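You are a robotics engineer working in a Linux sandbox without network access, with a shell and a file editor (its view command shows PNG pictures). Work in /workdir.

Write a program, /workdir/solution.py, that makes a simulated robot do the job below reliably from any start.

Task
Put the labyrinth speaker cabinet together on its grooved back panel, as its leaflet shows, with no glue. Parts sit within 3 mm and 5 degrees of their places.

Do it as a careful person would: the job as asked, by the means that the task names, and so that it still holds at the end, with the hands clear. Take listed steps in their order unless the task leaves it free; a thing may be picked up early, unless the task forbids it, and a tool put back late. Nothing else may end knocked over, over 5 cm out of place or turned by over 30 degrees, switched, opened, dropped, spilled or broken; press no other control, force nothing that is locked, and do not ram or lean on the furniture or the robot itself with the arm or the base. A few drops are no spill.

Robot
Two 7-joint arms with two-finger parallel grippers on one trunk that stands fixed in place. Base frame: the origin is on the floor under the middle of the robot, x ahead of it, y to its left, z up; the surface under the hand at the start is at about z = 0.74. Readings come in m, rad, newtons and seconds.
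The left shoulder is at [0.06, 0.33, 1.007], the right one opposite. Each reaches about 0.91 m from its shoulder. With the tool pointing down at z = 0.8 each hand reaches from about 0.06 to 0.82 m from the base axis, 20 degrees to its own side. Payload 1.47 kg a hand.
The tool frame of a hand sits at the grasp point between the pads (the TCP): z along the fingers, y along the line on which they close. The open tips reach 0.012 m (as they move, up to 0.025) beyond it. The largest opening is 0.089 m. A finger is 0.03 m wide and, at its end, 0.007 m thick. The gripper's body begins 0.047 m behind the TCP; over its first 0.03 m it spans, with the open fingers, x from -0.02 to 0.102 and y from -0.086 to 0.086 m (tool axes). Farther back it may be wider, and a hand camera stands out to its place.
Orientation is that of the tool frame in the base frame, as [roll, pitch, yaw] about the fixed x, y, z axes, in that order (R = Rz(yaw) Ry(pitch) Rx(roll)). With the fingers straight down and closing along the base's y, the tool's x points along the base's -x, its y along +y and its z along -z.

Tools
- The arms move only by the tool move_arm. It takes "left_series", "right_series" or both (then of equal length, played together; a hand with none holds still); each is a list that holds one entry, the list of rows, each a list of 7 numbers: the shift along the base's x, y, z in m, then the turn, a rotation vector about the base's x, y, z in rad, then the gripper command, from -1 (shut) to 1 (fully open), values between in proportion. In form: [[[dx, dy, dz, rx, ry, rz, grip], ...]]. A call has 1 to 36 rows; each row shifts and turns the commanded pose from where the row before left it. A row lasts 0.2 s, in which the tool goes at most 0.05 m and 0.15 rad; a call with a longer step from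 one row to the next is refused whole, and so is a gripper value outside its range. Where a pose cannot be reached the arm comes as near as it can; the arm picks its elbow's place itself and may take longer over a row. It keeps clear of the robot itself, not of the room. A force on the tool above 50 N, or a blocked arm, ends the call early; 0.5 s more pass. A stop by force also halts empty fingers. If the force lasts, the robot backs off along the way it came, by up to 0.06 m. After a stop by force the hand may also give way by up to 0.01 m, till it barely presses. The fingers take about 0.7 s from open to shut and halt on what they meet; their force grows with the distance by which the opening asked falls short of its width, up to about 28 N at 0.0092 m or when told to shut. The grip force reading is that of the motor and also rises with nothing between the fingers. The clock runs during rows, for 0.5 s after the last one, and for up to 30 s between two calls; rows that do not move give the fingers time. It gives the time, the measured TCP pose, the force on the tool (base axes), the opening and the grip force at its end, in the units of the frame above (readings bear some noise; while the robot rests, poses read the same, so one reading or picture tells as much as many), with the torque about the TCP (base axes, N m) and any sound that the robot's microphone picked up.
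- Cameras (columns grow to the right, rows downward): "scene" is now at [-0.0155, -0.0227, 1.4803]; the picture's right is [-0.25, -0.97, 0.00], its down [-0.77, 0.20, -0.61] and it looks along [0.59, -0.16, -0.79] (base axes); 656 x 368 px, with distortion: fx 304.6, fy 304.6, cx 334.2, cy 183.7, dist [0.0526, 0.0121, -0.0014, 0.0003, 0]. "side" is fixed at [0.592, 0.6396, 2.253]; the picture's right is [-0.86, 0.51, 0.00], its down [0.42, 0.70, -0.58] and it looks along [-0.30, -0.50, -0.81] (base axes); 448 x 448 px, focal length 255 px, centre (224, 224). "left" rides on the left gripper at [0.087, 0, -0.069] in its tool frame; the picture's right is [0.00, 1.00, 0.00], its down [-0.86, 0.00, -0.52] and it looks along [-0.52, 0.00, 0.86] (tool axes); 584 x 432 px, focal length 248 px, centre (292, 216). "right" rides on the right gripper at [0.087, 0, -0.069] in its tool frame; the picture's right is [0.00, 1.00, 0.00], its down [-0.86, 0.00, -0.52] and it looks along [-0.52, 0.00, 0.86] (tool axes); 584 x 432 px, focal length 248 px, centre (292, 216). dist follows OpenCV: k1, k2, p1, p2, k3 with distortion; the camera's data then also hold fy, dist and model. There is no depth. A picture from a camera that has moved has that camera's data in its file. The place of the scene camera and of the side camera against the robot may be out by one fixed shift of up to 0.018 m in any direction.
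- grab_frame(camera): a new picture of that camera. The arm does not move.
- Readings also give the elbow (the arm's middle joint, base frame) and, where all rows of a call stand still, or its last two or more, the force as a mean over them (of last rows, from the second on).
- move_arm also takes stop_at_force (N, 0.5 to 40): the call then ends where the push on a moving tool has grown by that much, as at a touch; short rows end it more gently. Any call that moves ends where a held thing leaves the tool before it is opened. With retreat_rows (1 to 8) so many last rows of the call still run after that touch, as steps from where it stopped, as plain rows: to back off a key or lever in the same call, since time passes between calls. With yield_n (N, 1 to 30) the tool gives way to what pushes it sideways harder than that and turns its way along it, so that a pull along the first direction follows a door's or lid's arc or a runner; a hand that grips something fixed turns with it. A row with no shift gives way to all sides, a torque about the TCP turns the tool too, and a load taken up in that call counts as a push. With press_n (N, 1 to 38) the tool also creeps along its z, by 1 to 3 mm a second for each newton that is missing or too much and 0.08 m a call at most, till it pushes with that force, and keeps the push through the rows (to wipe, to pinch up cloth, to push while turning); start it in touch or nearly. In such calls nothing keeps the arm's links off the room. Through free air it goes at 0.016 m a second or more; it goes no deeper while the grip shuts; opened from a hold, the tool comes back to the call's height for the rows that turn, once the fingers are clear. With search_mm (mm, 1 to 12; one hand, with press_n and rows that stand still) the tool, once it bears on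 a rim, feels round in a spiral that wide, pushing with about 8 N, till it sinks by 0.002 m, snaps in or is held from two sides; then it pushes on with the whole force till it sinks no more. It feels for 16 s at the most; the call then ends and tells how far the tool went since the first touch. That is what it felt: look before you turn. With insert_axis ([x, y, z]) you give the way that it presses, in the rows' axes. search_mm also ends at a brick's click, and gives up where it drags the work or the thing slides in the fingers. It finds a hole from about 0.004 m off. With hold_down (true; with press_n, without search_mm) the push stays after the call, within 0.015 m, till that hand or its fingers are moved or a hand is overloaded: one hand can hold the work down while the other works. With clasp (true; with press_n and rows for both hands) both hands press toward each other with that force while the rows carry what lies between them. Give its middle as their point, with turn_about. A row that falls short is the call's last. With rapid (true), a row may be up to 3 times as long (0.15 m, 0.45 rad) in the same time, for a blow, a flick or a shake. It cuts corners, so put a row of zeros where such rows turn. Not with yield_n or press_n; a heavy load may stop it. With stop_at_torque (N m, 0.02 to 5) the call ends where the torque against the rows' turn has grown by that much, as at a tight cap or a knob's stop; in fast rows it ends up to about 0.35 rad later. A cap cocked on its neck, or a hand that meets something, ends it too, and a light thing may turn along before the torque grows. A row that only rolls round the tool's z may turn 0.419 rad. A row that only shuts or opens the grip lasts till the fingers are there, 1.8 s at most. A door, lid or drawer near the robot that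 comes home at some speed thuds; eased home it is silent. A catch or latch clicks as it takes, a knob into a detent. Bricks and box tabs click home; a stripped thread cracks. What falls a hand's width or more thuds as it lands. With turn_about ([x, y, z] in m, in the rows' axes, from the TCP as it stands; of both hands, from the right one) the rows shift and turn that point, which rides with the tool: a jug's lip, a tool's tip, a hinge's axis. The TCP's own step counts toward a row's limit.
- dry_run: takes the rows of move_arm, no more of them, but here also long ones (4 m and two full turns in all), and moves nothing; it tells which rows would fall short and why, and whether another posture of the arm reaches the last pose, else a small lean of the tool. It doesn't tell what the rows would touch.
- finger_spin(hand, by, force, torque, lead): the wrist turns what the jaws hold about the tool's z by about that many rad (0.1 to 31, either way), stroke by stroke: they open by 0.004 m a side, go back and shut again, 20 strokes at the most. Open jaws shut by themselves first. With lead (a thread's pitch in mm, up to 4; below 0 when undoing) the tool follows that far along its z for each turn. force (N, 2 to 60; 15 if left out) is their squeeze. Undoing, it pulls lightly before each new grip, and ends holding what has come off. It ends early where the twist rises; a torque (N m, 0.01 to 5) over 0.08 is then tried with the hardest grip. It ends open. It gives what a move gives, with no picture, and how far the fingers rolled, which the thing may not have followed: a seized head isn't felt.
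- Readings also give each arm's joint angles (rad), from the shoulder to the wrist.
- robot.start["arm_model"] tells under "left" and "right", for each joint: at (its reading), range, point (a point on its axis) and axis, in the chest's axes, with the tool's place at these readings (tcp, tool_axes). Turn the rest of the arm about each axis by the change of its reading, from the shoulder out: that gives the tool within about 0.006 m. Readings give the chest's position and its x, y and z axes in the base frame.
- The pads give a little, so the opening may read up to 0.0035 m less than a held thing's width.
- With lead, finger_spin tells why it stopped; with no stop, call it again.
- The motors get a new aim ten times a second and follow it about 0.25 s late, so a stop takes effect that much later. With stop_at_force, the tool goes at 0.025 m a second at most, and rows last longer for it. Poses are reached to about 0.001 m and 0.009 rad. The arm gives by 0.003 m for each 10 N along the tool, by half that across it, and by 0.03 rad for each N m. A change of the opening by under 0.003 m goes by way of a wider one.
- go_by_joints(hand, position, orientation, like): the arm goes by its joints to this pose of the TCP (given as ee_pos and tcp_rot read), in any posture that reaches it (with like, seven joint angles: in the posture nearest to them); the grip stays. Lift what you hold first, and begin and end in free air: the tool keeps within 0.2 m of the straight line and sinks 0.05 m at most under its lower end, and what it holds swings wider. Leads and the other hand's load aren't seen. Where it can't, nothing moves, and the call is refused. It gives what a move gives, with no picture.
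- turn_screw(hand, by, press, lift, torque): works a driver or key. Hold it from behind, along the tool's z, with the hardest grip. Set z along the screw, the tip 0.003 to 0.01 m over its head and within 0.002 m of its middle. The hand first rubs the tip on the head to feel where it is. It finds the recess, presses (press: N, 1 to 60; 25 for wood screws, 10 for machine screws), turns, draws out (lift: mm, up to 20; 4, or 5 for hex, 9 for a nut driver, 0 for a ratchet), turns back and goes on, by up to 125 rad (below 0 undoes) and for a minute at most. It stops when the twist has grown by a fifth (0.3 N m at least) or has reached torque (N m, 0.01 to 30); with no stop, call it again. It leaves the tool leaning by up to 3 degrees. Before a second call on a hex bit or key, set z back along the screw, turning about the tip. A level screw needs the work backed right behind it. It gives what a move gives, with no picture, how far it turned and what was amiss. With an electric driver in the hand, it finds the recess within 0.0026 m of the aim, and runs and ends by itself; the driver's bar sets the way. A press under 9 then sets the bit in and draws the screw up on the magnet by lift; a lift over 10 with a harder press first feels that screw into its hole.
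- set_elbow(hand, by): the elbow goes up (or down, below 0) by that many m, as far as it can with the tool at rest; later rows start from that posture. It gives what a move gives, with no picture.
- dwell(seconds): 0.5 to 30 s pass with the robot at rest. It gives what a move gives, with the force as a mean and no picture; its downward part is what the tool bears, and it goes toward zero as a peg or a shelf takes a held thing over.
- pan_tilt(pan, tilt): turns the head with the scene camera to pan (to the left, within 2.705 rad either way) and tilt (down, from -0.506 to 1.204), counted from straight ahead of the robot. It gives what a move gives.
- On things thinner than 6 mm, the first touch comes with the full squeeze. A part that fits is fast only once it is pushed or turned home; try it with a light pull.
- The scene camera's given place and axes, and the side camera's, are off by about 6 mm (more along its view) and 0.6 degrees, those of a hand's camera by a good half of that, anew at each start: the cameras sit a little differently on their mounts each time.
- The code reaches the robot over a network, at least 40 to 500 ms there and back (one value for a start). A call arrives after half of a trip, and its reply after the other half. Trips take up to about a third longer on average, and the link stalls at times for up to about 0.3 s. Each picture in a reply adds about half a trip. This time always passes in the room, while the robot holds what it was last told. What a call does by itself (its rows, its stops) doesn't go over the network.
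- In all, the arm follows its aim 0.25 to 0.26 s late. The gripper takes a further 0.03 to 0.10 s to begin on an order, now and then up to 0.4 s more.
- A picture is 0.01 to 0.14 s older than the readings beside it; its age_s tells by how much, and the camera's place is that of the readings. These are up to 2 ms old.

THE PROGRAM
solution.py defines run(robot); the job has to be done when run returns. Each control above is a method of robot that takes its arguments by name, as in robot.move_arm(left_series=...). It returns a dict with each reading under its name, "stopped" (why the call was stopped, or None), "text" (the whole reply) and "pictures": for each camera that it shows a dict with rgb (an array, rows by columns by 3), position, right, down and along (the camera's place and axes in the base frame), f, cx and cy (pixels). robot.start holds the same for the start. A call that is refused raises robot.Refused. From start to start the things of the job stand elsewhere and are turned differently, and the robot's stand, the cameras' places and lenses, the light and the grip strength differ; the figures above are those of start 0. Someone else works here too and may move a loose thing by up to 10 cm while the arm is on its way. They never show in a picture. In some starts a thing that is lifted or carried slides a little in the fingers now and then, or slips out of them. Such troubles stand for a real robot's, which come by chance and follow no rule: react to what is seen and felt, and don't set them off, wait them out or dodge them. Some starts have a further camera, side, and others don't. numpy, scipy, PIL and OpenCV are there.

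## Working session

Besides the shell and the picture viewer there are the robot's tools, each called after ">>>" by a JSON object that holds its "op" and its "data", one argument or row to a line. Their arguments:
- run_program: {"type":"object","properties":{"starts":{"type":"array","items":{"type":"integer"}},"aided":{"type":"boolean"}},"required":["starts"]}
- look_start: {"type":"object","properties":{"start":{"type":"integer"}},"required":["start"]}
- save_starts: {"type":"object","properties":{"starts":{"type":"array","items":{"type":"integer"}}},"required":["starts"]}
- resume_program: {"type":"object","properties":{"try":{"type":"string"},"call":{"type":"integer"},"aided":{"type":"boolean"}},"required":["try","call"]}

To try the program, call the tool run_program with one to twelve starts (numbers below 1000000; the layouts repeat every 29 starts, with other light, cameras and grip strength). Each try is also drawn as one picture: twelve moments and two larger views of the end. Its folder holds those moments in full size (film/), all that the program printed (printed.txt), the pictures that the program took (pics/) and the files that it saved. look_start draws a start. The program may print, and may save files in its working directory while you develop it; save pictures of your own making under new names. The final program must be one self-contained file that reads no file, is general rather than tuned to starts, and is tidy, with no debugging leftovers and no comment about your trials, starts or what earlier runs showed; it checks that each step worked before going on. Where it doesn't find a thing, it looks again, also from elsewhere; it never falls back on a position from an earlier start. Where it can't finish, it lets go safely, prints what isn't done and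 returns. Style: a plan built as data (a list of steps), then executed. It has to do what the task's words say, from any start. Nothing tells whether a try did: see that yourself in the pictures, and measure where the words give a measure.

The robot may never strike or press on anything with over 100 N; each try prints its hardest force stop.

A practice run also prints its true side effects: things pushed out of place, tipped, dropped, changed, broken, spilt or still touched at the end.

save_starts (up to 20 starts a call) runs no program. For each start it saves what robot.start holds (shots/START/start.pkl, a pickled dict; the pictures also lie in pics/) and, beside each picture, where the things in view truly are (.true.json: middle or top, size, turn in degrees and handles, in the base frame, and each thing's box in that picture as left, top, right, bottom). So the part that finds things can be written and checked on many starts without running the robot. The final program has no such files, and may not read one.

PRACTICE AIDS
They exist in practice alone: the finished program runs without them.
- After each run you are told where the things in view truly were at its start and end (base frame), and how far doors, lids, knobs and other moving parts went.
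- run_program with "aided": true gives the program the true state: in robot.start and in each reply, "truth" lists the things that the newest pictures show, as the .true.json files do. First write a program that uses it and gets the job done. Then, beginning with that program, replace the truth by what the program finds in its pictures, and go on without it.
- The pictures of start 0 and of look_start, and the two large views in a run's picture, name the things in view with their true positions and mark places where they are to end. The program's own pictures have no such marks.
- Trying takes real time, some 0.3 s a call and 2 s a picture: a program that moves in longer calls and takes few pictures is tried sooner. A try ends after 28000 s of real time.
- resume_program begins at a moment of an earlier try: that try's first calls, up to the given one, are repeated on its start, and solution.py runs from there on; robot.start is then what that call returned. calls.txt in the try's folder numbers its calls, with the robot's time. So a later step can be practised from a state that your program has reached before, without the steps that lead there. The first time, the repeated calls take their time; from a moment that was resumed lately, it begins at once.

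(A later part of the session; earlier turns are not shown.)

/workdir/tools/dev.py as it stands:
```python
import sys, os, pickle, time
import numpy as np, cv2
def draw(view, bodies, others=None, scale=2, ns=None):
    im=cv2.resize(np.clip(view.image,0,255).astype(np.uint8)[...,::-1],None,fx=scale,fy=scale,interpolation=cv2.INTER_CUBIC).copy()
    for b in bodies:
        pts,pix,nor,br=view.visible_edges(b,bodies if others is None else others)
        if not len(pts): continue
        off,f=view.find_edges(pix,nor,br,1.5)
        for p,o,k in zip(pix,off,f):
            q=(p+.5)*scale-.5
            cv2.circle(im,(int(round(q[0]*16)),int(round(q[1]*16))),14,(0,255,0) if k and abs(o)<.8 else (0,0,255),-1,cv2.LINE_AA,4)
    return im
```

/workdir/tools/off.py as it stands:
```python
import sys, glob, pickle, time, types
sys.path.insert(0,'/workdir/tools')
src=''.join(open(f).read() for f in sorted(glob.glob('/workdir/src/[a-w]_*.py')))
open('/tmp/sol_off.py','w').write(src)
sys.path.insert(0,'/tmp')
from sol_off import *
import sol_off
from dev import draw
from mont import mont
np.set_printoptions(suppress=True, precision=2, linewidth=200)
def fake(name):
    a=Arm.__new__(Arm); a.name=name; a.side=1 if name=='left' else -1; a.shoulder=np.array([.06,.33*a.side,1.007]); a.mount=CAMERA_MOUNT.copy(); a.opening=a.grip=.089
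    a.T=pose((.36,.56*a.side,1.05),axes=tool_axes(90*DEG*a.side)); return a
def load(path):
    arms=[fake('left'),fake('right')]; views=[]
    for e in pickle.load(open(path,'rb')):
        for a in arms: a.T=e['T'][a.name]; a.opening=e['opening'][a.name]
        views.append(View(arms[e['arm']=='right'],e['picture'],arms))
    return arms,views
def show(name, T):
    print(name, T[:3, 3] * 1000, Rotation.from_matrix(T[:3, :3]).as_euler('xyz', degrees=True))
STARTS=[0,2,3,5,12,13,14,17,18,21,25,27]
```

```bash
cd /workdir && cat src/h_steps.py; cat exp/trace.py exp/drop.py exp/drop.json
```

```text
# ---------------------------------------------------------------- putting parts in their places

MOST_SETBACKS = 8


class Fitting:
    """A way to put a part in its seat. Poses here are those of the part, relative to the seat."""
    play, obstructions = SEATED, ()

    def __init__(self, bench, part, step):
        self.bench, self.part, self.step = bench, part, step
        self.place = step.seat
        self.arm = None

    def seat(self):
        return self.bench.panel.T @ self.place

    def tool(self, T):
        return self.seat() @ T @ inverse(self.part.T)

    def offset(self):
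        return inverse(self.seat()) @ self.part.where()

    def carry_out(self):
        self.prepare()
        entry = self.bench.deliver(self.part, [[self.seat() @ T for T in entry] for entry in self.entries()])
        self.arm = self.part.carrier
        try:
            self.put(entry)
            self.arm.let_go()
        except Astray:
            if self.arm.load or np.linalg.norm(self.offset()[:2, 3]) > 0.015:
                raise
        self.bench.release(self.arm)
        self.part.carrier, self.part.T, self.part.play = self.bench.panel, self.place.copy(), self.play
        for dowel in self.bench.riders(self.part):
            dowel.pass_to(self.bench.panel)
        self.check()
        if not self.step.holds(self.bench, self.part):
            raise Trouble('does not sit in its place', self.part)

    def prepare(self):
        self.bench.make_room([b for b in self.bench.bodies if b is not self.part and not b.carrier
                              and (b.sightings or b.shape in self.obstructions)])

    def look(self):
        view = self.bench.picture(self.arm)
        self.bench.check_hold(self.part, [view])
        self.bench.refit(self.bench.panel, [view])
        return view

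    def come_over(self, T):
        """Brings the part over the pose T, and looks."""
        self.bench.travel(self.arm, self.bench.above_all(self.arm, self.tool(T)))
        self.look()
        self.arm.move(self.bench.above_all(self.arm, self.tool(T)), still=0)

    def check(self):
        """Measures how the part sits, from above and from the side, once the fingers are off it."""
        arm, bench = self.arm, self.bench
        aside = arm.aim[:3, 1] * np.copysign(0.1, arm.aim[:3, 1] @ (arm.shoulder - arm.aim[:3, 3]))
        views = [bench.picture(arm), bench.look(arm, shifted(arm.aim, aside))]
        bench.refit(bench.panel, views)
        bench.check_seat(self.part, views)
        bench.refit(self.part, views)


class Dropping(Fitting):
    """A damper is lowered between two dividers."""
    play = SEATED * (1, 4, 2, 2, 2, 8)

    def entries(self):
        return [[np.eye(4)]]

    def put(self, entry):
        self.come_over(np.eye(4))
        for aside in (0, 0, 1, -1, 2, -2):
            self.arm.feel(self.tool(pose((0, 0, 0.06))), 5)
            self.look()
            self.arm.settle(self.tool(pose((aside * MM, 0, 0.057))), 0.4 * MM)
            self.arm.feel(self.tool(pose((aside * MM, 0, -0.003))), 4)
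            if self.offset()[2, 3] < 2 * MM:
                return
            self.arm.feel(raised(self.arm.aim, 0.06 - self.offset()[2, 3]), 8)
        raise Trouble('does not take the damper', self.bench.panel)


class Tilting(Fitting):
    """A part comes down tilted, so that one edge of it finds its way in first, and is then pressed
    through a row of stations into its seat, which lies depth deeper. Heights count from the rim."""
    sides, before = (1, -1), ()
    asides = ((0, 0), (0, 0), (-1.5, 0), (1.5, 0), (0, 1), (0, -1))
    precision, enough = 0.35 * MM, 3 * MM

    def entries(self):
        return [[self.tilted(side, self.stations[0], 0), np.eye(4)] for side in self.sides]

    def descend(self, T):
        """Sinks the part to just over the pose, and finds out whether it has slid in the fingers."""
        self.arm.feel(self.tool(raised(T, 3 * MM)), 3)
        self.look()

    def press(self, poses, force=4, still=3):
        """Leads the part through the poses, all at its present height, while pushing it down."""
        tools = [self.tool(T) for T in poses]
        path = [T for a, b in zip([self.arm.aim] + tools, tools) for T in self.arm.line(a, b, 0.005) + [b] * 2]
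        self.arm.send(path, still, press_n=force, **PRESS_DOWN)

    def sunk(self):
        return self.depth - self.heights().min()

    def work_in(self, target):
        self.press([target(station, -self.sunk()) for station in self.stations[1:]])
        return self.sunk() > 3 * MM

    def put(self, entry):
        arm, side = self.arm, self.sides[entry]
        route = self.before + self.stations[:1]
        self.come_over(self.tilted(side, route[0], 6 * MM))
        arm.move(self.tool(self.tilted(side, route[0], 0.016)), still=0)
        for attempt, aside in enumerate(self.asides):
            def target(station, height):
                return shifted(self.tilted(side, station, height), np.r_[aside, 0] * MM)

            self.descend(target(route[0], 2 * MM))
            for station in route:
                if arm.settle(self.tool(target(station, 2 * MM)), self.precision, 1.3 * self.part.shape.half.max()):
                    raise Trouble(f'is not clear for the {self.part.shape.name}', self.bench.panel)
            arm.feel(self.tool(target(self.stations[0], -5 * MM)), 1.5)
            if self.work_in(target):
                self.press([], 9, 10)
                if self.heights().max() < self.enough + attempt * 0.6 * MM:
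                    return
            arm.feel(raised(arm.aim, max(self.sunk(), 0) + 6 * MM), 12)
        raise Trouble(f'does not take the {self.part.shape.name}', self.bench.panel)


class Slotting(Tilting):
    """A board slides till its lowest edge meets the side of its groove, and is then set upright.
    Stations: along, across (mm), roll, pitch (degrees)."""
    depth, precision, enough = GROOVE_DEPTH, 0.6 * MM, 1.8 * MM

    def tilted(self, side, station, height):
        along, across, roll, pitch = station
        corner = self.part.shape.half * (1, side, -1)
        return (pose((along * MM, side * across * MM, self.depth + height))
                @ turned_about(corner, (0, pitch * DEG, 0)) @ turned_about(corner, (-side * roll * DEG, 0, 0)))

    def heights(self):
        return apply(self.offset(), self.part.shape.corners[::2])[:, 2] + self.part.shape.half[2]


class DividerSlotting(Slotting):
    stations = ((-2, -1.5, 12, 0), (-2, 1, 12, 0), (-2, 0.3, 0, 0), (1, 0, 0, 0), (0, 0, 0, 0))


class ShortWallSlotting(Slotting):
    stations = ((0, -2, 12, 0), (0, 1, 12, 0), (0, 0, 0, 0))
    obstructions = (BAFFLE,)


class LongWallSlotting(ShortWallSlotting):
    """It leans outwards, and first squares the ends of the boards that already stand."""
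    sides = (1,)
    before = ((-1.5, 5, 12, 1),)
    stations = ((-1.5, -1.5, 12, 1), (1, -1.5, 12, 1), (0.3, 0.7, 12, 0), (0, 0, 0, 0))

    def look(self):
        if self.bench.find_holes(self.part, [super().look()]):
            raise Trouble('is upside down', self.part)


class Pegging(Tilting):
    """A dowel, which the fingers hide, leans along the wall and slides to the rim of its hole.
    Stations: along (mm), pitch (degrees)."""
    depth, enough = 16 * MM, 12 * MM
    stations = ((-2, 16), (0.7, 16), (0.3, 0), (0, 0))

    def tilted(self, side, station, height):
        along, pitch = station
        corner = DOWEL.half * (side, 0, -1)
        return pose((side * along * MM, 0, self.depth + height)) @ turned_about(corner, (0, side * pitch * DEG, 0))

    def entries(self):
        return [[self.tilted(side, self.stations[0], 0), self.tilted(side, self.stations[-1], 0)] for side in self.sides]

    def heights(self):
        T = self.offset()
        return np.array([T[2, 3] - DOWEL.depth_below(T) + DOWEL.half[2]])

    def look(self):
        bench, view = self.bench, self.bench.picture(self.arm)
        bench.refit(bench.panel, [view])
        mouth = Body(MOUTH, pose(np.r_[self.step.seat[:2, 3], 31.5 * MM]), bench.panel)
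        fit(mouth, [view], [b for b in bench.bodies if b.shape is not LONG_WALL], MOUTH_PLAY, (4, 3, 2, 1.5))
        self.place = pose(np.r_[mouth.T[:2, 3], self.step.seat[2, 3]])

    def descend(self, T):
        self.arm.feel(self.tool(raised(T, 0.012)), 3)
        self.look()
        if self.arm.feel(self.tool(T), 1.5):
            self.part.T = self.part.T @ pose((0, 0, self.depth - self.heights()[0] - 0.5 * MM))
            self.arm.feel(raised(self.arm.aim, 2 * MM), 8)

    def check(self):
        """Pushes the dowel home with the shut fingertips, and takes its height from where they stop."""
        arm = self.arm
        arm.set_grip(0)
        top = pose(apply(self.seat(), (0, 0, DOWEL.half[2])) + UP * finger_reach(0), axes=tool_axes(heading_of(arm.T)))
        arm.move(raised(top, 0.018))
        if arm.feel(raised(top, -6 * MM), 3):
            arm.send([], still=5, press_n=8)
        excess = arm.T[2, 3] - top[2, 3]
        arm.move(raised(arm.aim, 0.03))
        if excess < -2.5 * MM:
            raise Astray('is not in its hole', self.part)
        self.part.T = raised(self.part.T, excess)


class Capping(Tilting):
    """The baffle comes down with its free end raised, catches the two dowels by the hand, and is
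    laid flat. Stations: along (mm), pitch (degrees)."""
    play, depth, sides = FREE, 14 * MM, (1,)
    stations = ((2, 10), (0, 0))
    # For each end, its stations and the height (mm) under which its dowels have entered.
    ends = ((((1.5, 10), (-0.8, 10)), 11), (((0, 5), (0, 2)), 9))
    shakes = ((0, 0), (0.7, -0.2), (-0.7, 0.2), (0, 0.5), (0, -0.5), (1, 0.3), (-1, -0.3))

    def tilted(self, side, station, height):
        along, pitch = station
        return pose((along * MM, 0, self.depth + height)) @ turned_about((0.088, 0, -0.006), (0, pitch * DEG, 0))

    def heights(self):
        return apply(self.offset(), [(0.088, 0, -0.006), (-0.085, 0, -0.006)])[:, 2] + 0.006

    def work_in(self, target):
        """Shakes one end after the other, across (mm) and round (degrees), till it sinks."""
        for end, (stations, entered) in enumerate(self.ends):
            for across, yaw in self.shakes:
                shake = pose((0, across * MM, 0)) @ turned_about((0.085, 0, 0), UP * yaw * DEG)
                self.press([shake @ target(station, -self.sunk()) for station in stations])
                if self.heights()[end] < entered * MM:
                    break
            else:
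                return False
        return super().work_in(target)

    def inspect(self):
        middle = self.seat()[:3, 3]
        views = self.bench.look_around(middle)
        self.bench.audit(views, middle)
        if set(undone(self.bench)) - {self.step}:
            raise Trouble('the cabinet is not as it was left')
        return views

    def prepare(self):
        """Inspects the cabinet while it is open, as the baffle will hide it."""
        self.inspect()

    def look(self):
        self.bench.check_hold(self.part, [self.bench.picture(self.arm)])

    def check(self):
        self.bench.refit(self.part, self.inspect(), 0.7)


@dataclass(eq=False)
class Step:
    name: str
    shape: Shape
    seat: np.ndarray
    fitting: type

    def holds(self, bench, part):
        """Whether the part sits in this step's seat."""
        shift, turn = gap(self.seat, part.T)
        rise = (apply(part.T, self.shape.corners) - apply(self.seat, self.shape.corners))[:, 2].max()
        return (part.shape is self.shape and part.carrier is bench.panel and rise < 3.5 * MM
                and np.linalg.norm(shift) < 2.5 * MM and np.linalg.norm(turn) < 4 * DEG)

    def done(self, bench):
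        return any(self.holds(bench, part) for part in bench.bodies)


def seat(x, y, z, yaw=0):
    return pose(np.array([x, y, z]) * MM, yaw * DEG)


PLAN = [
    Step('first divider', DIVIDER, seat(-38, -18.8, 31.5, 90), DividerSlotting),
    Step('second divider', DIVIDER, seat(12, 18.8, 31.5, -90), DividerSlotting),
    Step('third divider', DIVIDER, seat(62, -18.8, 31.5, 90), DividerSlotting),
    Step('first damper', DAMPER, seat(-13, 0, 30.5), Dropping),
    Step('second damper', DAMPER, seat(37, 0, 30.5), Dropping),
    Step('first short wall', SHORT_WALL, seat(-109, 0, 31.5, 90), ShortWallSlotting),
    Step('second short wall', SHORT_WALL, seat(109, 0, 31.5, -90), ShortWallSlotting),
    Step('first long wall', LONG_WALL, seat(0, -69, 31.5, 180), LongWallSlotting),
    Step('second long wall', LONG_WALL, seat(0, 69, 31.5), LongWallSlotting),
    Step('first dowel', DOWEL, seat(-85, -69, 60.5), Pegging),
    Step('second dowel', DOWEL, seat(85, -69, 60.5), Pegging),
    Step('third dowel', DOWEL, seat(85, 69, 60.5), Pegging),
    Step('fourth dowel', DOWEL, seat(-85, 69, 60.5), Pegging),
    Step('baffle', BAFFLE, seat(0, 0, 67.5), Capping),
]


def carry_out(bench, step):
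    """Takes the part that is most in the way, or else the nearest one, to the step's seat."""
    for held in [arm.load for arm in bench.arms if arm.load and arm.load.shape is not step.shape]:
        bench.put_aside(held)
    loose = [b for b in bench.bodies if b.shape is step.shape and not any(s.holds(bench, b) for s in PLAN)]
    part = min(loose, key=lambda b: (not isinstance(b.carrier, Arm), b.carrier is not bench.panel,
                                     not b.sightings, b.where()[0, 3]))
    step.fitting(bench, part, step).carry_out()


def undone(bench):
    return [step for step in PLAN if not step.done(bench)]


def assemble(bench):
    """Works through the plan. After a setback it finds out how things stand, and goes on from there."""
    setback, setbacks = None, dict.fromkeys(PLAN, 0)
    while setback or undone(bench):
        step = (undone(bench) or PLAN[-1:])[0]
        try:
            if setback or bench.missing:
                bench.recover(setback)
                setback = None
            else:
                carry_out(bench, step)
        except Trouble as trouble:
            print(f'{step.name}: {trouble}')
            setback = trouble
            setbacks[step] += 1
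            if setbacks[step] > MOST_SETBACKS:
                raise


def run(robot):
    bench = Bench(robot)
    try:
        bench.find_kit()
        assemble(bench)
    except Exception as trouble:
        print(f'Cannot go on: {trouble}')
    bench.clear_hands()
    names = ', '.join(step.name for step in undone(bench))
    print(f'Not done: {names}' if names else 'The cabinet is assembled.')


# ================= development tracing (not part of the final program)
import sys, time, pickle, traceback, os, json, warnings; warnings.simplefilter("ignore")
sys.path.insert(0, '/workdir/tools')
from dev import draw
np.set_printoptions(suppress=True, precision=1, linewidth=220)
LOG = open('log.txt', 'w', buffering=1)
STATE = dict(calls=0, t=0.0, pic=0, bench=None, t0=time.time())
SHAPES = {s.name: s for s in (PANEL, BAFFLE, DIVIDER, SHORT_WALL, LONG_WALL, DAMPER, DOWEL, BLOCK, RACK, REST, MOUTH)}


def log(*a):
    print(f"[{STATE['calls']:4d} {STATE['t']:5.0f}s {time.time() - STATE['t0']:4.0f}r]", *a, file=LOG)


def fmt(T):
    return f"{T[:3, 3] * 1000} {Rotation.from_matrix(T[:3, :3]).as_euler('xyz', degrees=True)}"


class Proxy:
    def __init__(self, robot):
        self._r = robot; self.start = robot.start; self.Refused = robot.Refused

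    def __getattr__(self, name):
        def call(**k):
            STATE['calls'] += 1
            try: r = getattr(self._r, name)(**k)
            except self.Refused as e:
                STATE['calls'] -= 1; log('   REFUSED', name, str(e)[:250]); raise
            STATE['t'] = r.get('time_s', STATE['t'])
            if name == 'dry_run':
                if 'fall short' in r['text']: log('   dry:', r['text'][:260].replace('\n', ' '))
            elif name != 'grab_frame':
                extra = [l[:150] for l in r['text'].split('\n') if not l.startswith(('left_', 'right_', 'time_s', 'chest', 'head', 'left joints', 'right joints'))]
                opts = {a: b for a, b in k.items() if a in ('press_n', 'stop_at_force', 'search_mm')}
                hand = k.get('hand') or ('left' if 'left_series' in k else 'right')
                if extra or name == 'go_by_joints' or 'press_n' in k:
                    b = STATE['bench']; arm = b.arms[hand == 'right']; b.report(r)
                    rel = fmt(inverse(STATE['fitting'].seat()) @ arm.load.where()) if arm.load and STATE.get('fitting') else fmt(arm.T)
                    log('   ', name, hand, opts, rel, 'F', arm.force, 'op', round(arm.opening * 1e3, 1), [e[:70] for e in extra], arm.joints if name != 'move_arm' else '')
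            if 'truth' in r: STATE['truth'] = r['truth']
            return r
        return call


def dump_state(b):
    def ref(c): return None if c is None else c.name if isinstance(c, Arm) else b.bodies.index(c) if c in b.bodies else None
    return dict(bodies=[(x.shape.name, x.T.copy(), ref(x.carrier)) for x in b.bodies], clutter=None if b.clutter is None else b.clutter.depth,
                arms={a.name: dict(mount=a.mount.copy(), cast=a.cast, T=a.T.copy(), opening=a.opening, grip=a.grip, joints=a.joints) for a in b.arms})


def load_state(b, d):
    b.bodies = [Body(SHAPES[n], T) for n, T, _ in d['bodies']]
    for x, (_, _, c) in zip(b.bodies, d['bodies']):
        x.carrier = None if c is None else b.arms[c == 'right'] if isinstance(c, str) else b.bodies[c]
    b.missing = []
    for x in b.bodies:
        if x.carrier and x.carrier.shape is PANEL: x.play = Dropping.play if x.shape is DAMPER else SEATED
        elif x.carrier and x.shape is DOWEL: x.play = SEATED
    b.panel = next((x for x in b.bodies if x.shape is PANEL), None)
    if d['clutter'] is not None:
        b.clutter = Clutter.__new__(Clutter); b.clutter.depth = d['clutter']
    for a in b.arms:
        e = d['arms'][a.name]; a.mount, a.cast, a.grip = e['mount'], e['cast'], e['grip']


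def wrap_method(cls, name, before=None, after=None):
    f = getattr(cls, name)
    def g(self, *a, **k):
        if before: before(self, *a, **k)
        r = f(self, *a, **k)
        if after: after(self, r, *a, **k)
        return r
    setattr(cls, name, g)


def _pic(self, view, arm):
    STATE['pic'] += 1; view.n = STATE['pic']
    os.makedirs('v', exist_ok=True)
    d = dump_state(self); d['clutter'] = None
    d.update(arm=arm.name, tools=view.tools, f=view.focal, centre=view.centre, calls=STATE['calls'], truth=STATE.get('truth'))
    pickle.dump(d, open(f'v/{view.n:03d}.pkl', 'wb'))
    cv2.imwrite(f'v/{view.n:03d}.png', view.image.astype(np.uint8)[..., ::-1])


_fit = fit
def fit(body, views, others, play=ON_TABLE, reaches=(6, 4, 3, 2, 1.5, 1.5), calibrate=()):
    before = body.T.copy()
    r = _fit(body, views, others, play, reaches, calibrate)
    s, t = gap(before, body.T)
    if len(reaches) > 1 and not STATE.get('quiet'):
        log(f'  fit {body.shape.name} v{[v.n for v in views]} r{reaches[0]} sup {r.support:.2f}/{r.count} moved {s * 1000} {t / DEG}', '' if body.carrier else '-> ' + fmt(body.T))
    return r


wrap_method(Bench, '__init__', after=lambda self, r, *a: STATE.update(bench=self))
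wrap_method(Bench, 'picture', after=_pic)
wrap_method(Bench, 'calibrate', after=lambda self, r: [log('  mount', a.name, fmt(inverse(CAMERA_MOUNT) @ a.mount)) for a in self.arms])
wrap_method(Bench, 'pick', before=lambda self, p, arm, g, s: log(f' pick {p.shape.name} {arm.name} at', fmt(p.where()), 'grasp', fmt(g.T), 'spare', round(float(arm.spare_reach(p.where() @ s @ g.T)), 3), 'wrist', round(float(arm.wrist_angle(p.where() @ s @ g.T)), 2)))
wrap_method(Bench, 'close_on', after=lambda self, r, arm, p, g: log('  holds', round(arm.opening * 1e3, 1), 'F', arm.force, 'q', arm.joints))
wrap_method(Planner, 'choose_move', after=lambda self, r: log(' move', r[0], r[2] if r[0] == 'enter' else fmt(r[2]) if r[0] == 'set down' else fmt(r[2][1]), 'value', round(float(self.value[self.part.carrier][-1]), 1)))
wrap_method(Fitting, '__init__', after=lambda self, r, *a: STATE.update(fitting=self))
for _c in (Dropping, Tilting):
    wrap_method(_c, 'put', after=lambda self, r, e: log('  leave', fmt(self.offset()), 'q', self.arm.joints))
for _c in (Fitting, Pegging, Capping):
    wrap_method(_c, 'check', after=lambda self, r: log('  SEATED', fmt(inverse(self.step.seat) @ self.part.T)))
wrap_method(Pegging, 'descend', after=lambda self, r, T: log('  dowel in hand', fmt(self.part.T), 'hole', (self.place - self.step.seat)[:2, 3] * 1e3))

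def nearest_truth(p):
    key = p.shape.name.split()[0]
    ts = STATE.get('truth') or []
    ts = ts.get('things', []) if isinstance(ts, dict) else ts
    ts = [t for t in ts if key in t['name'] and 'block' not in t['name']]
    if not ts: return ''
    t = min(ts, key=lambda t: np.linalg.norm(t['centre'] - p.where()[:3, 3]))
    return f"TRUE {np.array(t['centre']) * 1e3} yaw {t.get('yaw')} tilt {t.get('tilt')}"


def quietly(name, after):
    f = getattr(Bench, name)
    def g(self, *a, **k):
        STATE['quiet'] = True; T = a[0].T.copy() if isinstance(a[0], Body) else None; r = 'raised'; t = time.time()
        try:
            r = f(self, *a, **k); return r
        finally:
            STATE['quiet'] = False; after(self, r, T, time.time() - t, *a)
    setattr(Bench, name, g)
quietly('check_hold', lambda self, r, T, t, p, views: log(f'  hold {p.shape.name} v{[v.n for v in views]} moved', gap(T, p.T)[0] * 1e3, gap(T, p.T)[1] / DEG, r or '', f'sup {_fit(replace(p), views, [b for b in self.bodies if b is not p], IN_HAND * 1e-3, (1.5,)).support:.2f}'))
for _n in ('search_fallen', 'search_dowel'): quietly(_n, lambda self, r, T, t, p, views, area: log(f'  FALLEN {p.shape.name} v{[v.n for v in views]} from', fmt(T), '->', r and fmt(p.T), f'{t:.0f}s', r and r != 'raised' and ('free' if p.play is FREE else 'flat', round(float((rate(DOWEL, p.where()[None], [Sight(v, self.bodies) for v in views], 0)[0] if p.shape is DOWEL else _fit(replace(p), views, [b for b in self.bodies if b is not p], SEATED * 1e-2, (1.5,)).support)), 2)), nearest_truth(p)))
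_audit = Bench.audit
def audit(self, views, point, *a):
    STATE['quiet'] = True
    try: _audit(self, views, point, *a)
    finally: STATE['quiet'] = False
    rs = []
    for b in self.bodies:
        if not isinstance(b.carrier, Arm):
            T = b.T; rs.append((b, _fit(b, views, self.bodies, SEATED, (3, 2, 1.5)))); b.T = T
    log('  audit', [v.n for v in views], ' '.join(f'{b.shape.name[:3]}{r.support:.2f}/{r.count}' for b, r in rs if r.count > 15))
Bench.audit = audit
wrap_method(Bench, 'sight_dowel', after=lambda self, r, p, vs: log('  sighted', [v.n for v in vs], r, fmt(p.T), rate(DOWEL, p.T[None], [Sight(v, [b for b in self.bodies if b is not p]) for v in vs], 0) * 10, nearest_truth(p)))
wrap_method(Bench, 'recover', before=lambda self, t: log('RECOVER', type(t).__name__, t))
wrap_method(Bench, 'lose', before=lambda self, b: log('  LOSE', b.shape.name, fmt(b.where())))
wrap_method(Planner, 'in_the_way', after=lambda self, r: log('  DIG', [(b.shape.name, (b.where()[:3, 3] * 1e3).round().tolist()) for b in r]))
wrap_method(Bench, 'drag', before=lambda self, p, arm, tool, shift: log('  DRAG', p.shape.name, arm.name, fmt(tool), shift * 1e3))
wrap_method(Bench, 'put_aside', before=lambda self, p, *a: log('  ASIDE', p.shape.name))
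_carry_out = carry_out
def carry_out(bench, step):
    log('STEP', step.name); STATE['fitting'] = None
    pickle.dump(dump_state(bench), open(f'state_{STATE["calls"]:04d}_{PLAN.index(step)}.pkl', 'wb'))
    return _carry_out(bench, step)


_assemble0 = assemble
def assemble(bench):
    try: return _assemble0(bench)
    except Trouble: raise
    except Exception:
        log('Error', traceback.format_exc()); raise


_run = run
def run(robot):
    try:
        if os.path.exists('/workdir/exp/resume.txt') and robot.start['time_s'] > 0:
            path = open('/workdir/exp/resume.txt').read().strip()
            d = pickle.load(open(path, 'rb'))
            STATE['calls'], first = map(int, os.path.basename(path)[6:-4].split('_'))
            Bench.find_kit = lambda self: load_state(self, d)
        _run(Proxy(robot))
    except BaseException:
        log(traceback.format_exc())
        print(traceback.format_exc()[-300:])
    log('END')
    pickle.dump(dump_state(STATE['bench']), open(f'state_{STATE["calls"]:04d}_{len(PLAN)}.pkl', 'wb'))




# ================= injected drops (development only)
import zlib
DROP = dict(due=None, seen=set(), rng=None, skip=set(), chance=json.load(open('/workdir/exp/drop.json')))
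MOST_SETBACKS = DROP['chance'].get('setbacks', 5)


def _arm_drop(self, r, arm, part, grasp):
    step = STATE.get('step')
    if step not in DROP['seen']:
        DROP['seen'].add(step)
        if DROP['rng'].random() < DROP['chance'][part.shape.name]:
            DROP['due'] = DROP['rng'].uniform(*DROP['chance']['delay']); DROP['rows'] = 0; DROP['part'] = part
            log(f'  (drop due after {DROP["due"]:.1f}s of carrying)')
wrap_method(Bench, 'close_on', after=_arm_drop)


class Dropper:
    def __init__(self, robot):
        self._r = robot; self.start = robot.start; self.Refused = robot.Refused
        DROP['rng'] = np.random.default_rng(zlib.crc32(robot.start['pictures']['left']['rgb'].tobytes()) + DROP['chance'].get('seed', 0))

    def __getattr__(self, name):
        return getattr(self._r, name)

    def move_arm(self, **k):
        hand = 'left' if 'left_series' in k else 'right'; key = hand + '_series'; rows = k[key][0]
        arm = STATE['bench'].arms[hand == 'right']
        if DROP['due'] is None or arm.load is not DROP['part'] or 'press_n' in k or rows[0][6] > -0.99:
            if DROP['due'] is not None and not DROP['part'].in_hand(): DROP['due'] = None
            return self._r.move_arm(**k)
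        n = int(DROP['due'] / 0.2) + 3 - DROP['rows']
        DROP['rows'] += len(rows)
        if n >= min(len(rows), 33):
            return self._r.move_arm(**k)
        DROP['due'] = None; n = max(n, 0)
        g = min(2 * (arm.grasp.width + 0.008) / WIDEST - 1, 1)
        out = rows[:n] + [r[:6] + [g] for r in (rows[n:] + [[0.0] * 7] * 2)[:2]]
        self._r.move_arm(**{key: [out]})
        STATE['calls'] += 1
        r = self._r.move_arm(**{key: [[[0.0] * 6 + [-1.0]] * 4]})
        r['stopped'] = 'the held thing left the tool'
        STATE['bench'].report(r)
        log('  DROPPED', arm.load.shape.name, fmt(arm.load.where()), 'in panel', (inverse(STATE['bench'].panel.T) @ arm.load.where())[:3, 3] * 1e3)
        return r


_carry_out2 = carry_out
def carry_out(bench, step):
    STATE['step'] = step
    return _carry_out2(bench, step)

_undone = undone
def undone(bench):
    return [s for s in _undone(bench) if s not in DROP['skip']]

_assemble = assemble
def assemble(bench):
    import copy
    while True:
        try:
            return _assemble(bench)
        except Trouble as t:
            step = (undone(bench) or [None])[0]
            log('GIVEUP', step and step.name, t)
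            pickle.dump(dump_state(bench), open(f'giveup_{STATE["calls"]:04d}_{PLAN.index(step) if step else 14}.pkl', 'wb'))
            if step is None or step.shape in (LONG_WALL, BAFFLE) or len(DROP['skip']) > 2 or bench.panel not in bench.bodies: raise
            DROP['skip'].add(step); bench.missing = []
            if step.shape is DOWEL: DROP['skip'].add(PLAN[-1])
            bench.clear_hands()
            if t.body in bench.bodies and t.body.shape is step.shape:
                t.body.pass_to(None); t.body.shape = copy.copy(t.body.shape); t.body.sightings = ()

_run2 = run
def run(robot):
    _run2(Dropper(robot))
{"divider":0.25,"damper":0.4,"short wall":0.35,"long wall":0.45,"dowel":0.85,"baffle":0.8,"delay":[0.6,6.5],"setbacks":8}
```

```bash
cd /workdir && cat tools/lr.sh; tools/lr.sh 031_start52 305 366 230 70
```

```text
#!/bin/bash
# lr.sh run from to [width] : log lines between two call numbers
awk -v a=$2 -v b=$3 '{n=substr($0,2,4)+0} n>=a&&n<=b' /workdir/runs/$1/log.txt | sed -E 's/ +/ /g; s/ [0-9]+s +[0-9]+r\]/]/; s/\[ /[/g; s/-?0\. /0 /g; s/-?0\.\]/0]/g' | cut -c1-${4:-170} | head -${5:-40}
[309] fit back panel v[59, 60] r5 sup 0.93/1430 moved [-0.1 0.5 0 ] [0 0 0.1] -> [528.8 -79.5 747.5] [0 0 -53.]
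[309] fit short wall v[59, 60] r4 sup 0.93/238 moved [0.1 -0.3 -0.2] [-0.1 0 -0.1] 
[309] fit short wall v[59, 60] r4 sup 0.64/294 moved [0 0.7 -0.2] [0 0.2 -0.1] 
[309] fit short wall v[59, 60] r4 sup 0.58/226 moved [0.1 -0.9 -0.2] [0 0 0] 
[309] fit short wall v[59, 60] r4 sup 0.56/297 moved [-0.3 0.9 -0.5] [-0.1 0.3 -0.3] 
[309] fit short wall v[59, 60] r5 sup 0.95/238 moved [0 -0.1 0 ] [-0.1 0 -0.1] 
[309] SEATED [-0.1 0 0 ] [0 0.1 -0.1]
[309] STEP second short wall
[309] pick short wall right at [604.9 240 778. ] [0 0 -98.4] grasp [50.8 0 27.6] [180 -30 180] spare 0.066 wrist -0.67
[314] fit rack v[61] r5 sup 1.00/643 moved [0 -0.3 0 ] [0 0 0] -> [565.4 245.5 750 ] [0 0 -98.4]
[314] fit short wall v[61] r5 sup 1.00/96 moved [0 0 0] [0 0 0] 
[318] holds 12.1 F [-0.1 -0.2 -0.1] q [0.4 1. 0.4 1.3 0.1 0.6 -0.9]
[319] move enter 1 value 0.6
[322] hold short wall v[62] moved [0.2 0 -0.8] [0 -1.3 0 ] sup 1.00
[322] fit back panel v[62] r5 sup 0.98/744 moved [0.2 -0.6 0 ] [0 0 0] -> [528.9 -80.1 747.5] [0 0 -53.1]
[326] hold short wall v[63] moved [0.2 0 0 ] [0 -0.8 0 ] sup 1.00
[326] fit back panel v[63] r5 sup 0.93/458 moved [0.3 0.3 0 ] [0 0 0] -> [529.2 -79.8 747.5] [0 0 -53.]
[328] move_arm right {'stop_at_force': 1.5} [0.1 -4.2 7.4] [12.3 -0.1 -0.2] F [-0.3 -0.1 0.2] op 12.1 ['stopped in row 2 (right hand): the force on the tool changed by as muc'] 
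[329] move_arm right {'press_n': 4} [-0.2 -1.1 3.3] [-0.2 0.2 0.1] F [0.8 0.1 3.4] op 12.1 [] 
[332] hold short wall v[64] moved [0 0 0] [0 -0.1 0 ] sup 1.00
[332] fit back panel v[64] r5 sup 0.95/502 moved [-1.2 0.1 0 ] [0 0 0] -> [528. -79.6 747.5] [0 0 -53.1]
[338] move_arm right {'stop_at_force': 1.5} [0.1 -3.9 7.9] [11.9 0.4 0.2] F [-0.7 -0.5 0.6] op 12.1 ['stopped in row 2 (right hand): the force on the tool changed by as muc'] 
[339] move_arm right {'press_n': 4} [-0.9 -1. 2.9] [0.1 0.1 0.1] F [-0.2 0.2 3.4] op 12.1 [] 
[340] move_arm right {'press_n': 9} [-1.5 -0.7 2.9] [0.2 0.1 0.1] F [-1.2 0.5 8.1] op 12.1 [] 
[343] hold short wall v[65] moved [-0.1 0 0 ] [0 -0.9 0 ] sup 1.00
[343] fit back panel v[65] r5 sup 0.94/495 moved [0.3 1.2 0 ] [0 0 -0.1] -> [528.2 -78.4 747.5] [0 0 -53.2]
[349] move_arm right {'stop_at_force': 1.5} [-1.8 -4.5 8.2] [12.1 0.1 0.1] F [-0.7 -0.1 0.7] op 12.1 ['stopped in row 2 (right hand): the force on the tool changed by as muc'] 
[350] move_arm right {'press_n': 4} [-2. -1.3 3.5] [0.1 -0.1 0.1] F [0.1 0.5 3.6] op 12.1 [] 
[353] hold short wall v[66] moved [0 0 0] [0 -0.2 0 ] sup 1.00
[353] fit back panel v[66] r5 sup 0.94/499 moved [-0.4 1.1 0 ] [0 0 0] -> [527.8 -77.3 747.5] [0 0 -53.2]
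[358] move_arm right {'stop_at_force': 1.5} [1.4 -4.2 8.5] [12.2 0.3 -0.2] F [-0.8 -0.4 -0.2] op 12.1 ['stopped in row 2 (right hand): the force on the tool changed by as muc'] 
[359] move_arm right {'press_n': 4} [1.2 -1.3 3.7] [0.1 -0.1 0.1] F [-0.6 -0.5 3.3] op 12.1 [] 
[362] hold short wall v[67] moved [0 0 0] [0 -0.1 0 ] sup 1.00
[362] fit back panel v[67] r5 sup 0.96/498 moved [-0.8 0.7 0 ] [0 0 -0.1] -> [527.1 -76.6 747.5] [0 0 -53.3]
[363] move_arm right {'stop_at_force': 6} [1.4 -3.6 8.4] [11.8 -0.1 0.3] F [0 0.3 0.8] op 12.1 ['stopped in row 2 (right hand): the force on the tool changed by as muc'] 
[363] RECOVER Trouble the back panel is not clear for the short wall
```

```bash
cd /workdir && cat tools/vw.py; tools/lr.sh 031_start52 285 308 200 30; python3 tools/vw.py 031_start52 63 63r 64 64r
```

```text
"""vw.py run n1 n2 ... : overlays of logged views (state of the next view, i.e. after the fits)"""
import sys, os; sys.path.insert(0,'/workdir/tools')
from off import *
SHAPES = {s.name: s for s in (PANEL, BAFFLE, DIVIDER, SHORT_WALL, LONG_WALL, DAMPER, DOWEL, BLOCK, RACK, REST)}
def state(run,n,arms=None):
    d=pickle.load(open(f'/workdir/runs/{run}/v/{n:03d}.pkl','rb'))
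    arms=arms or [fake('left'),fake('right')]
    for a in arms:
        e=d['arms'][a.name]; a.mount,a.cast,a.grip,a.T,a.opening=e['mount'],e['cast'],e['grip'],e['T'],e['opening']; a.load=None
    B=[Body(SHAPES[k],T) for k,T,_ in d['bodies']]
    for x,(_,_,c) in zip(B,d['bodies']): x.carrier=None if c is None else arms[c=='right'] if isinstance(c,str) else B[c]
    arm=arms[d['arm']=='right']; C=d['tools'][arm.name]@CAMERA_MOUNT
    p=dict(rgb=cv2.imread(f'/workdir/runs/{run}/v/{n:03d}.png')[...,::-1],f=d['f'],cx=d['centre'][0]+.5,cy=d['centre'][1]+.5,right=C[:3,0],down=C[:3,1],along=C[:3,2])
    v=View(arm,p,arms); v.n=n
    return v,B,arms
if __name__=='__main__':
    ims=[]; run=None
    for a in sys.argv[1:]:
        if 'start' in a: run=a; continue
        raw=a.endswith('r'); v,B,_=state(run,int(a.rstrip('r')))
        ims.append(draw(v,[] if raw else B,scale=1.5 if len(sys.argv)<7 else 1.1))
    mont(ims,'/workdir/view/m0.png',2 if len(sys.argv)<7 else 3)


def bench_of(run, name=None):
    path = sorted(glob.glob(f'/workdir/runs/{run}/state_*.pkl'))[-1] if name is None else f'/workdir/runs/{run}/{name}'
    d=pickle.load(open(path,'rb')); b=Bench.__new__(Bench); b.arms=[fake('left'),fake('right')]
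    for a in b.arms:
        e=d['arms'][a.name]; a.mount,a.cast,a.grip,a.T,a.opening,a.joints=e['mount'],e['cast'],e['grip'],e['T'],e['opening'],e['joints']; a.load=None; a.aim=a.T
    b.bodies=[Body(SHAPES[k],T) for k,T,_ in d['bodies']]
    for x,(_,_,c) in zip(b.bodies,d['bodies']): x.carrier=None if c is None else b.arms[c=='right'] if isinstance(c,str) else b.bodies[c]
    for x in b.bodies:
        if x.carrier and getattr(x.carrier,'shape',0) is PANEL: x.play=Dropping.play if x.shape is DAMPER else SEATED
    b.panel=next(x for x in b.bodies if x.shape is PANEL); b.missing=[]; b.failed_grasps=[]; b.false_finds=[]
    b.clutter=Clutter.__new__(Clutter); b.clutter.depth=d['clutter']
    return b
[287] holds 12.0 F [0.3 -0.1 0.1] q [0.7 0.4 -0.5 2.1 0.3 0.7 1.4]
[288] move enter 0 value 0.0
[291] hold short wall v[57] moved [-0.3 0 0 ] [0.1 0 -0.1] sup 0.91
[291] fit back panel v[57] r5 sup 0.97/810 moved [-0.1 0 0 ] [0 0 0] -> [528.7 -80 747.5] [0 0 -53.1]
[295] hold short wall v[58] moved [0.1 0.1 0 ] [0.1 0.1 -0.1] sup 0.93
[295] fit back panel v[58] r5 sup 0.95/547 moved [0.2 0 0 ] [0 0 0] -> [528.8 -80 747.5] [0 0 -53.1]
[300] move_arm left {'stop_at_force': 1.5} [-0.4 5.6 2.7] [-12. 0.1 0.3] F [-0.5 0 -1.1] op 12.0 ['stopped in row 3 (left hand): the force on the tool changed by as much'] 
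[301] move_arm left {'press_n': 4} [0.1 -0.1 0 ] [0 0.1 0.1] F [-0.5 -0.4 3.2] op 12.0 [] 
[302] move_arm left {'press_n': 9} [0.3 -0.4 -0.1] [0 0.1 0.2] F [-1.9 0.9 8.3] op 12.0 [] 
[302] leave [0.3 -0.4 -0.1] [0 0.1 0.2] q [1. 0.4 -0.4 2. 0.2 0.7 1.2]
```

View /workdir/view/m0.png

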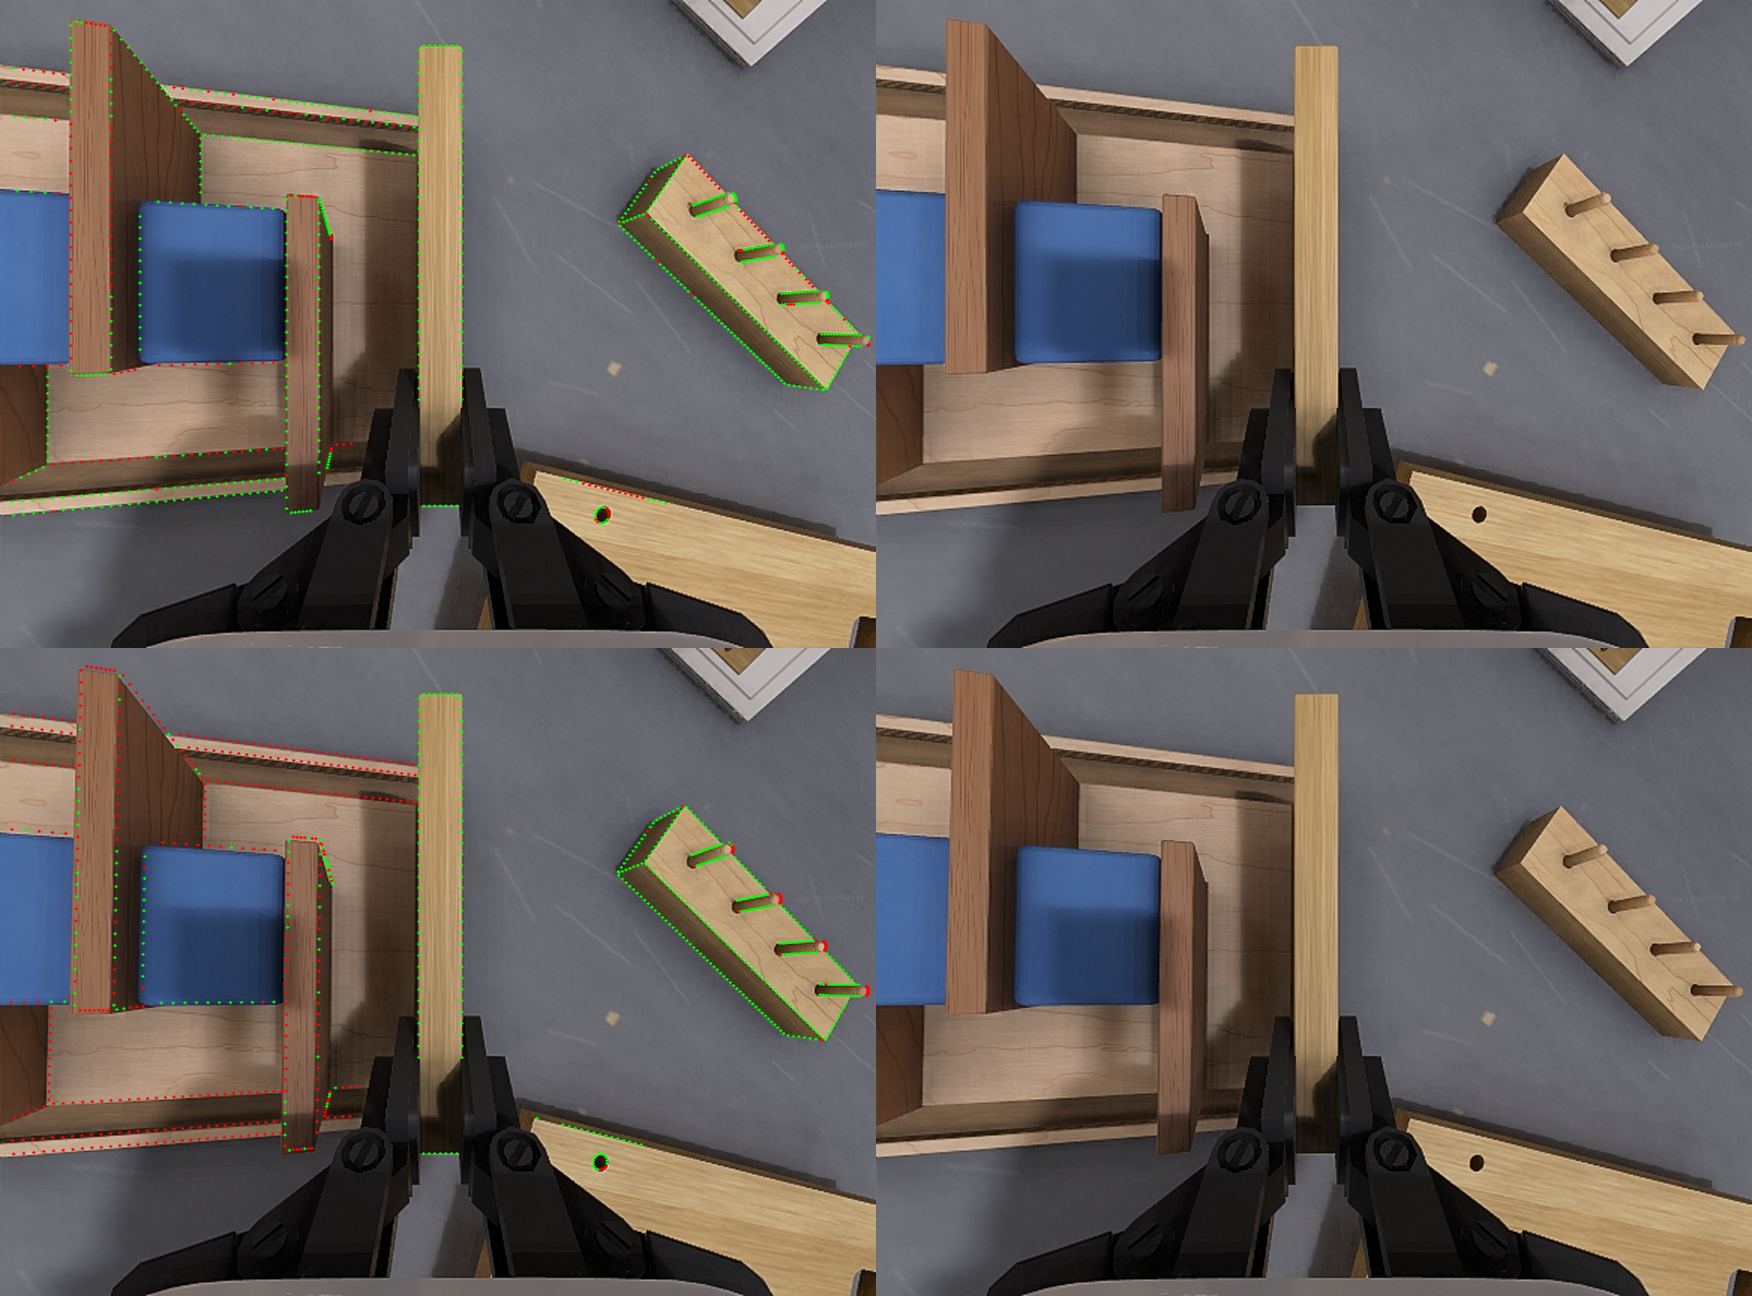

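```bash
cd /workdir && tools/lr.sh 031_start52 363 445 200 60 | grep -v "fit short"
```

```text
[363] move_arm right {'stop_at_force': 6} [1.4 -3.6 8.4] [11.8 -0.1 0.3] F [0 0.3 0.8] op 12.1 ['stopped in row 2 (right hand): the force on the tool changed by as muc'] 
[363] RECOVER Trouble the back panel is not clear for the short wall
[369] go_by_joints left {} [557.9 -59.9 979.6] [180 -13.1 -150.9] F [0.4 0.4 0.1] op 88.9 [] [0.5 0.7 0.2 1. 0.1 1.5 -2. ]
[377] audit [68, 69, 70] bac0.93/3433 baf1.00/327 rac0.91/1007 div0.92/298 div0.85/264 div0.93/310 sho0.97/396 lon1.00/222 lon0.97/353 dow0.93/642 dow0.76/70 dow0.87/70 dow0.77/70 dow1.00/42 dam0.76/1
[377] STEP second short wall
[377] move enter 0 value 0.7
[382] hold short wall v[71] moved [-1.6 -0.1 2.5] [0 -2.9 0 ] sup 0.96
[382] fit back panel v[71] r5 sup 0.99/883 moved [0.1 -0.3 0 ] [0 0 0] -> [527.1 -76.8 747.5] [0 0 -53.3]
[386] hold short wall v[72] moved [0 -0.1 0 ] [0 -0.2 0 ] sup 0.91
[386] fit back panel v[72] r5 sup 0.97/705 moved [0.2 0 0 ] [0 0 0] -> [527.3 -76.7 747.5] [0 0 -53.3]
[388] move_arm right {'stop_at_force': 1.5} [-0.3 4.3 8. ] [-12.1 -0.1 0.1] F [0.8 -1.2 0.4] op 12.1 ['stopped in row 2 (right hand): the force on the tool changed by as muc'] 
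[389] move_arm right {'press_n': 4} [-0.4 0.5 4.2] [0 0.3 0 ] F [0.6 0.6 2.9] op 12.1 [] 
[392] hold short wall v[73] moved [0.1 0 0 ] [0 -0.4 0 ] sup 0.93
[392] fit back panel v[73] r5 sup 0.97/701 moved [0 -0.2 0 ] [0 0 0] -> [527.3 -76.9 747.5] [0 0 -53.4]
[395] move_arm right {'stop_at_force': 1.5} [0.3 4.8 8.6] [-12. 0 -0.3] F [0.6 0.3 1.5] op 12.1 ['stopped in row 2 (right hand): the force on the tool changed by as muc'] 
[396] move_arm right {'press_n': 4} [-0.6 0.2 4.3] [0 0.3 0.4] F [-0.7 1. 3.3] op 12.1 [] 
[399] hold short wall v[74] moved [-0.2 0 0 ] [0 -0.5 0 ] sup 0.88
[399] fit back panel v[74] r5 sup 0.98/695 moved [0.1 0.2 0 ] [0 0 0.1] -> [527.4 -76.7 747.5] [0 0 -53.3]
[404] move_arm right {'stop_at_force': 1.5} [-0.8 4.7 8.6] [-11.8 -0.1 0.3] F [-0.3 -1.3 1.2] op 12.1 ['stopped in row 2 (right hand): the force on the tool changed by as muc'] 
[405] move_arm right {'press_n': 4} [-2.6 0 4.8] [0.1 0.4 0 ] F [0.5 0.2 3.3] op 12.1 [] 
[408] hold short wall v[75] moved [-0.2 0 0 ] [0 -0.5 0 ] sup 0.88
[408] fit back panel v[75] r5 sup 0.97/706 moved [0.1 0.1 0 ] [0 0 0] -> [527.4 -76.7 747.5] [0 0 -53.3]
[413] move_arm right {'stop_at_force': 1.5} [1.4 4. 8.6] [-12. -0.2 0 ] F [-0.4 0.4 1. ] op 12.1 ['stopped in row 2 (right hand): the force on the tool changed by as muc'] 
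[414] move_arm right {'press_n': 4} [1.8 0.3 4.5] [0 0.4 0 ] F [0.5 0.1 3.1] op 12.1 [] 
[417] hold short wall v[76] moved [-0.6 0 0 ] [0 -1.5 0 ] sup 0.88
[417] fit back panel v[76] r5 sup 0.97/702 moved [0.2 0.2 0 ] [0 0 0] -> [527.6 -76.5 747.5] [0 0 -53.3]
[423] move_arm right {'stop_at_force': 1.5} [-0.4 5.1 8.6] [-12.2 0.1 0.3] F [0.4 -1.8 1. ] op 12.1 ['stopped in row 2 (right hand): the force on the tool changed by as muc'] 
[424] move_arm right {'press_n': 4} [-0.3 -0.4 4.5] [0.2 0.2 0.1] F [1. 0 4.1] op 12.1 [] 
[427] hold short wall v[77] moved [-2.2 0 2.3] [0 2.2 0 ] sup 0.87
[427] fit back panel v[77] r5 sup 0.96/698 moved [-0.2 -0.2 0 ] [0 0 -0.1] -> [527.4 -76.7 747.5] [0 0 -53.4]
[432] move_arm right {'stop_at_force': 1.5} [-0.3 2.9 5.2] [-12.1 0.1 0.2] F [0 -0.2 0 ] op 12.1 ['stopped in row 3 (right hand): the force on the tool changed by as muc'] 
[433] move_arm right {'press_n': 4} [-0.7 0.3 -0.4] [0.1 0.8 -0.1] F [1.3 -0.3 3.2] op 12.1 [] 
[434] move_arm right {'press_n': 9} [-1. 0.3 -0.4] [0.2 0.8 -0.1] F [-1.3 -1.1 8.4] op 12.1 [] 
[434] leave [-1. 0.3 -0.4] [0.2 0.8 -0.1] q [-0.5 0.4 0.6 2.5 -0.6 -0.3 -0.1]
[440] go_by_joints right {} [453.9 -139.9 979.7] [179.9 -37.3 36.3] F [0.1 0.4 -0.7] op 21.5 [] [0.5 -0.5 0 2.7 0.4 0.3 -0.5]
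[442] fit back panel v[78, 79] r5 sup 0.95/2134 moved [0.1 -0.2 0 ] [0 0 0.1] -> [527.5 -76.9 747.5] [0 0 -53.3]
[442] SEATED [0.1 0 0 ] [0 0.1 -0.1]
[442] STEP first long wall
[442] pick long wall left at [644.5 233.8 778. ] [0 0 -98.4] grasp [0 0 29.2] [180 0 180] spare 0.13 wrist 1.69
[444] go_by_joints right {} [500.9 -599.4 1030.4] [179.8 0.1 30.2] F [-0.5 -0.8 0.6] op 21.5 [] [-0.9 0.1 0.4 1.7 -0.1 1.3 -1. ]
```

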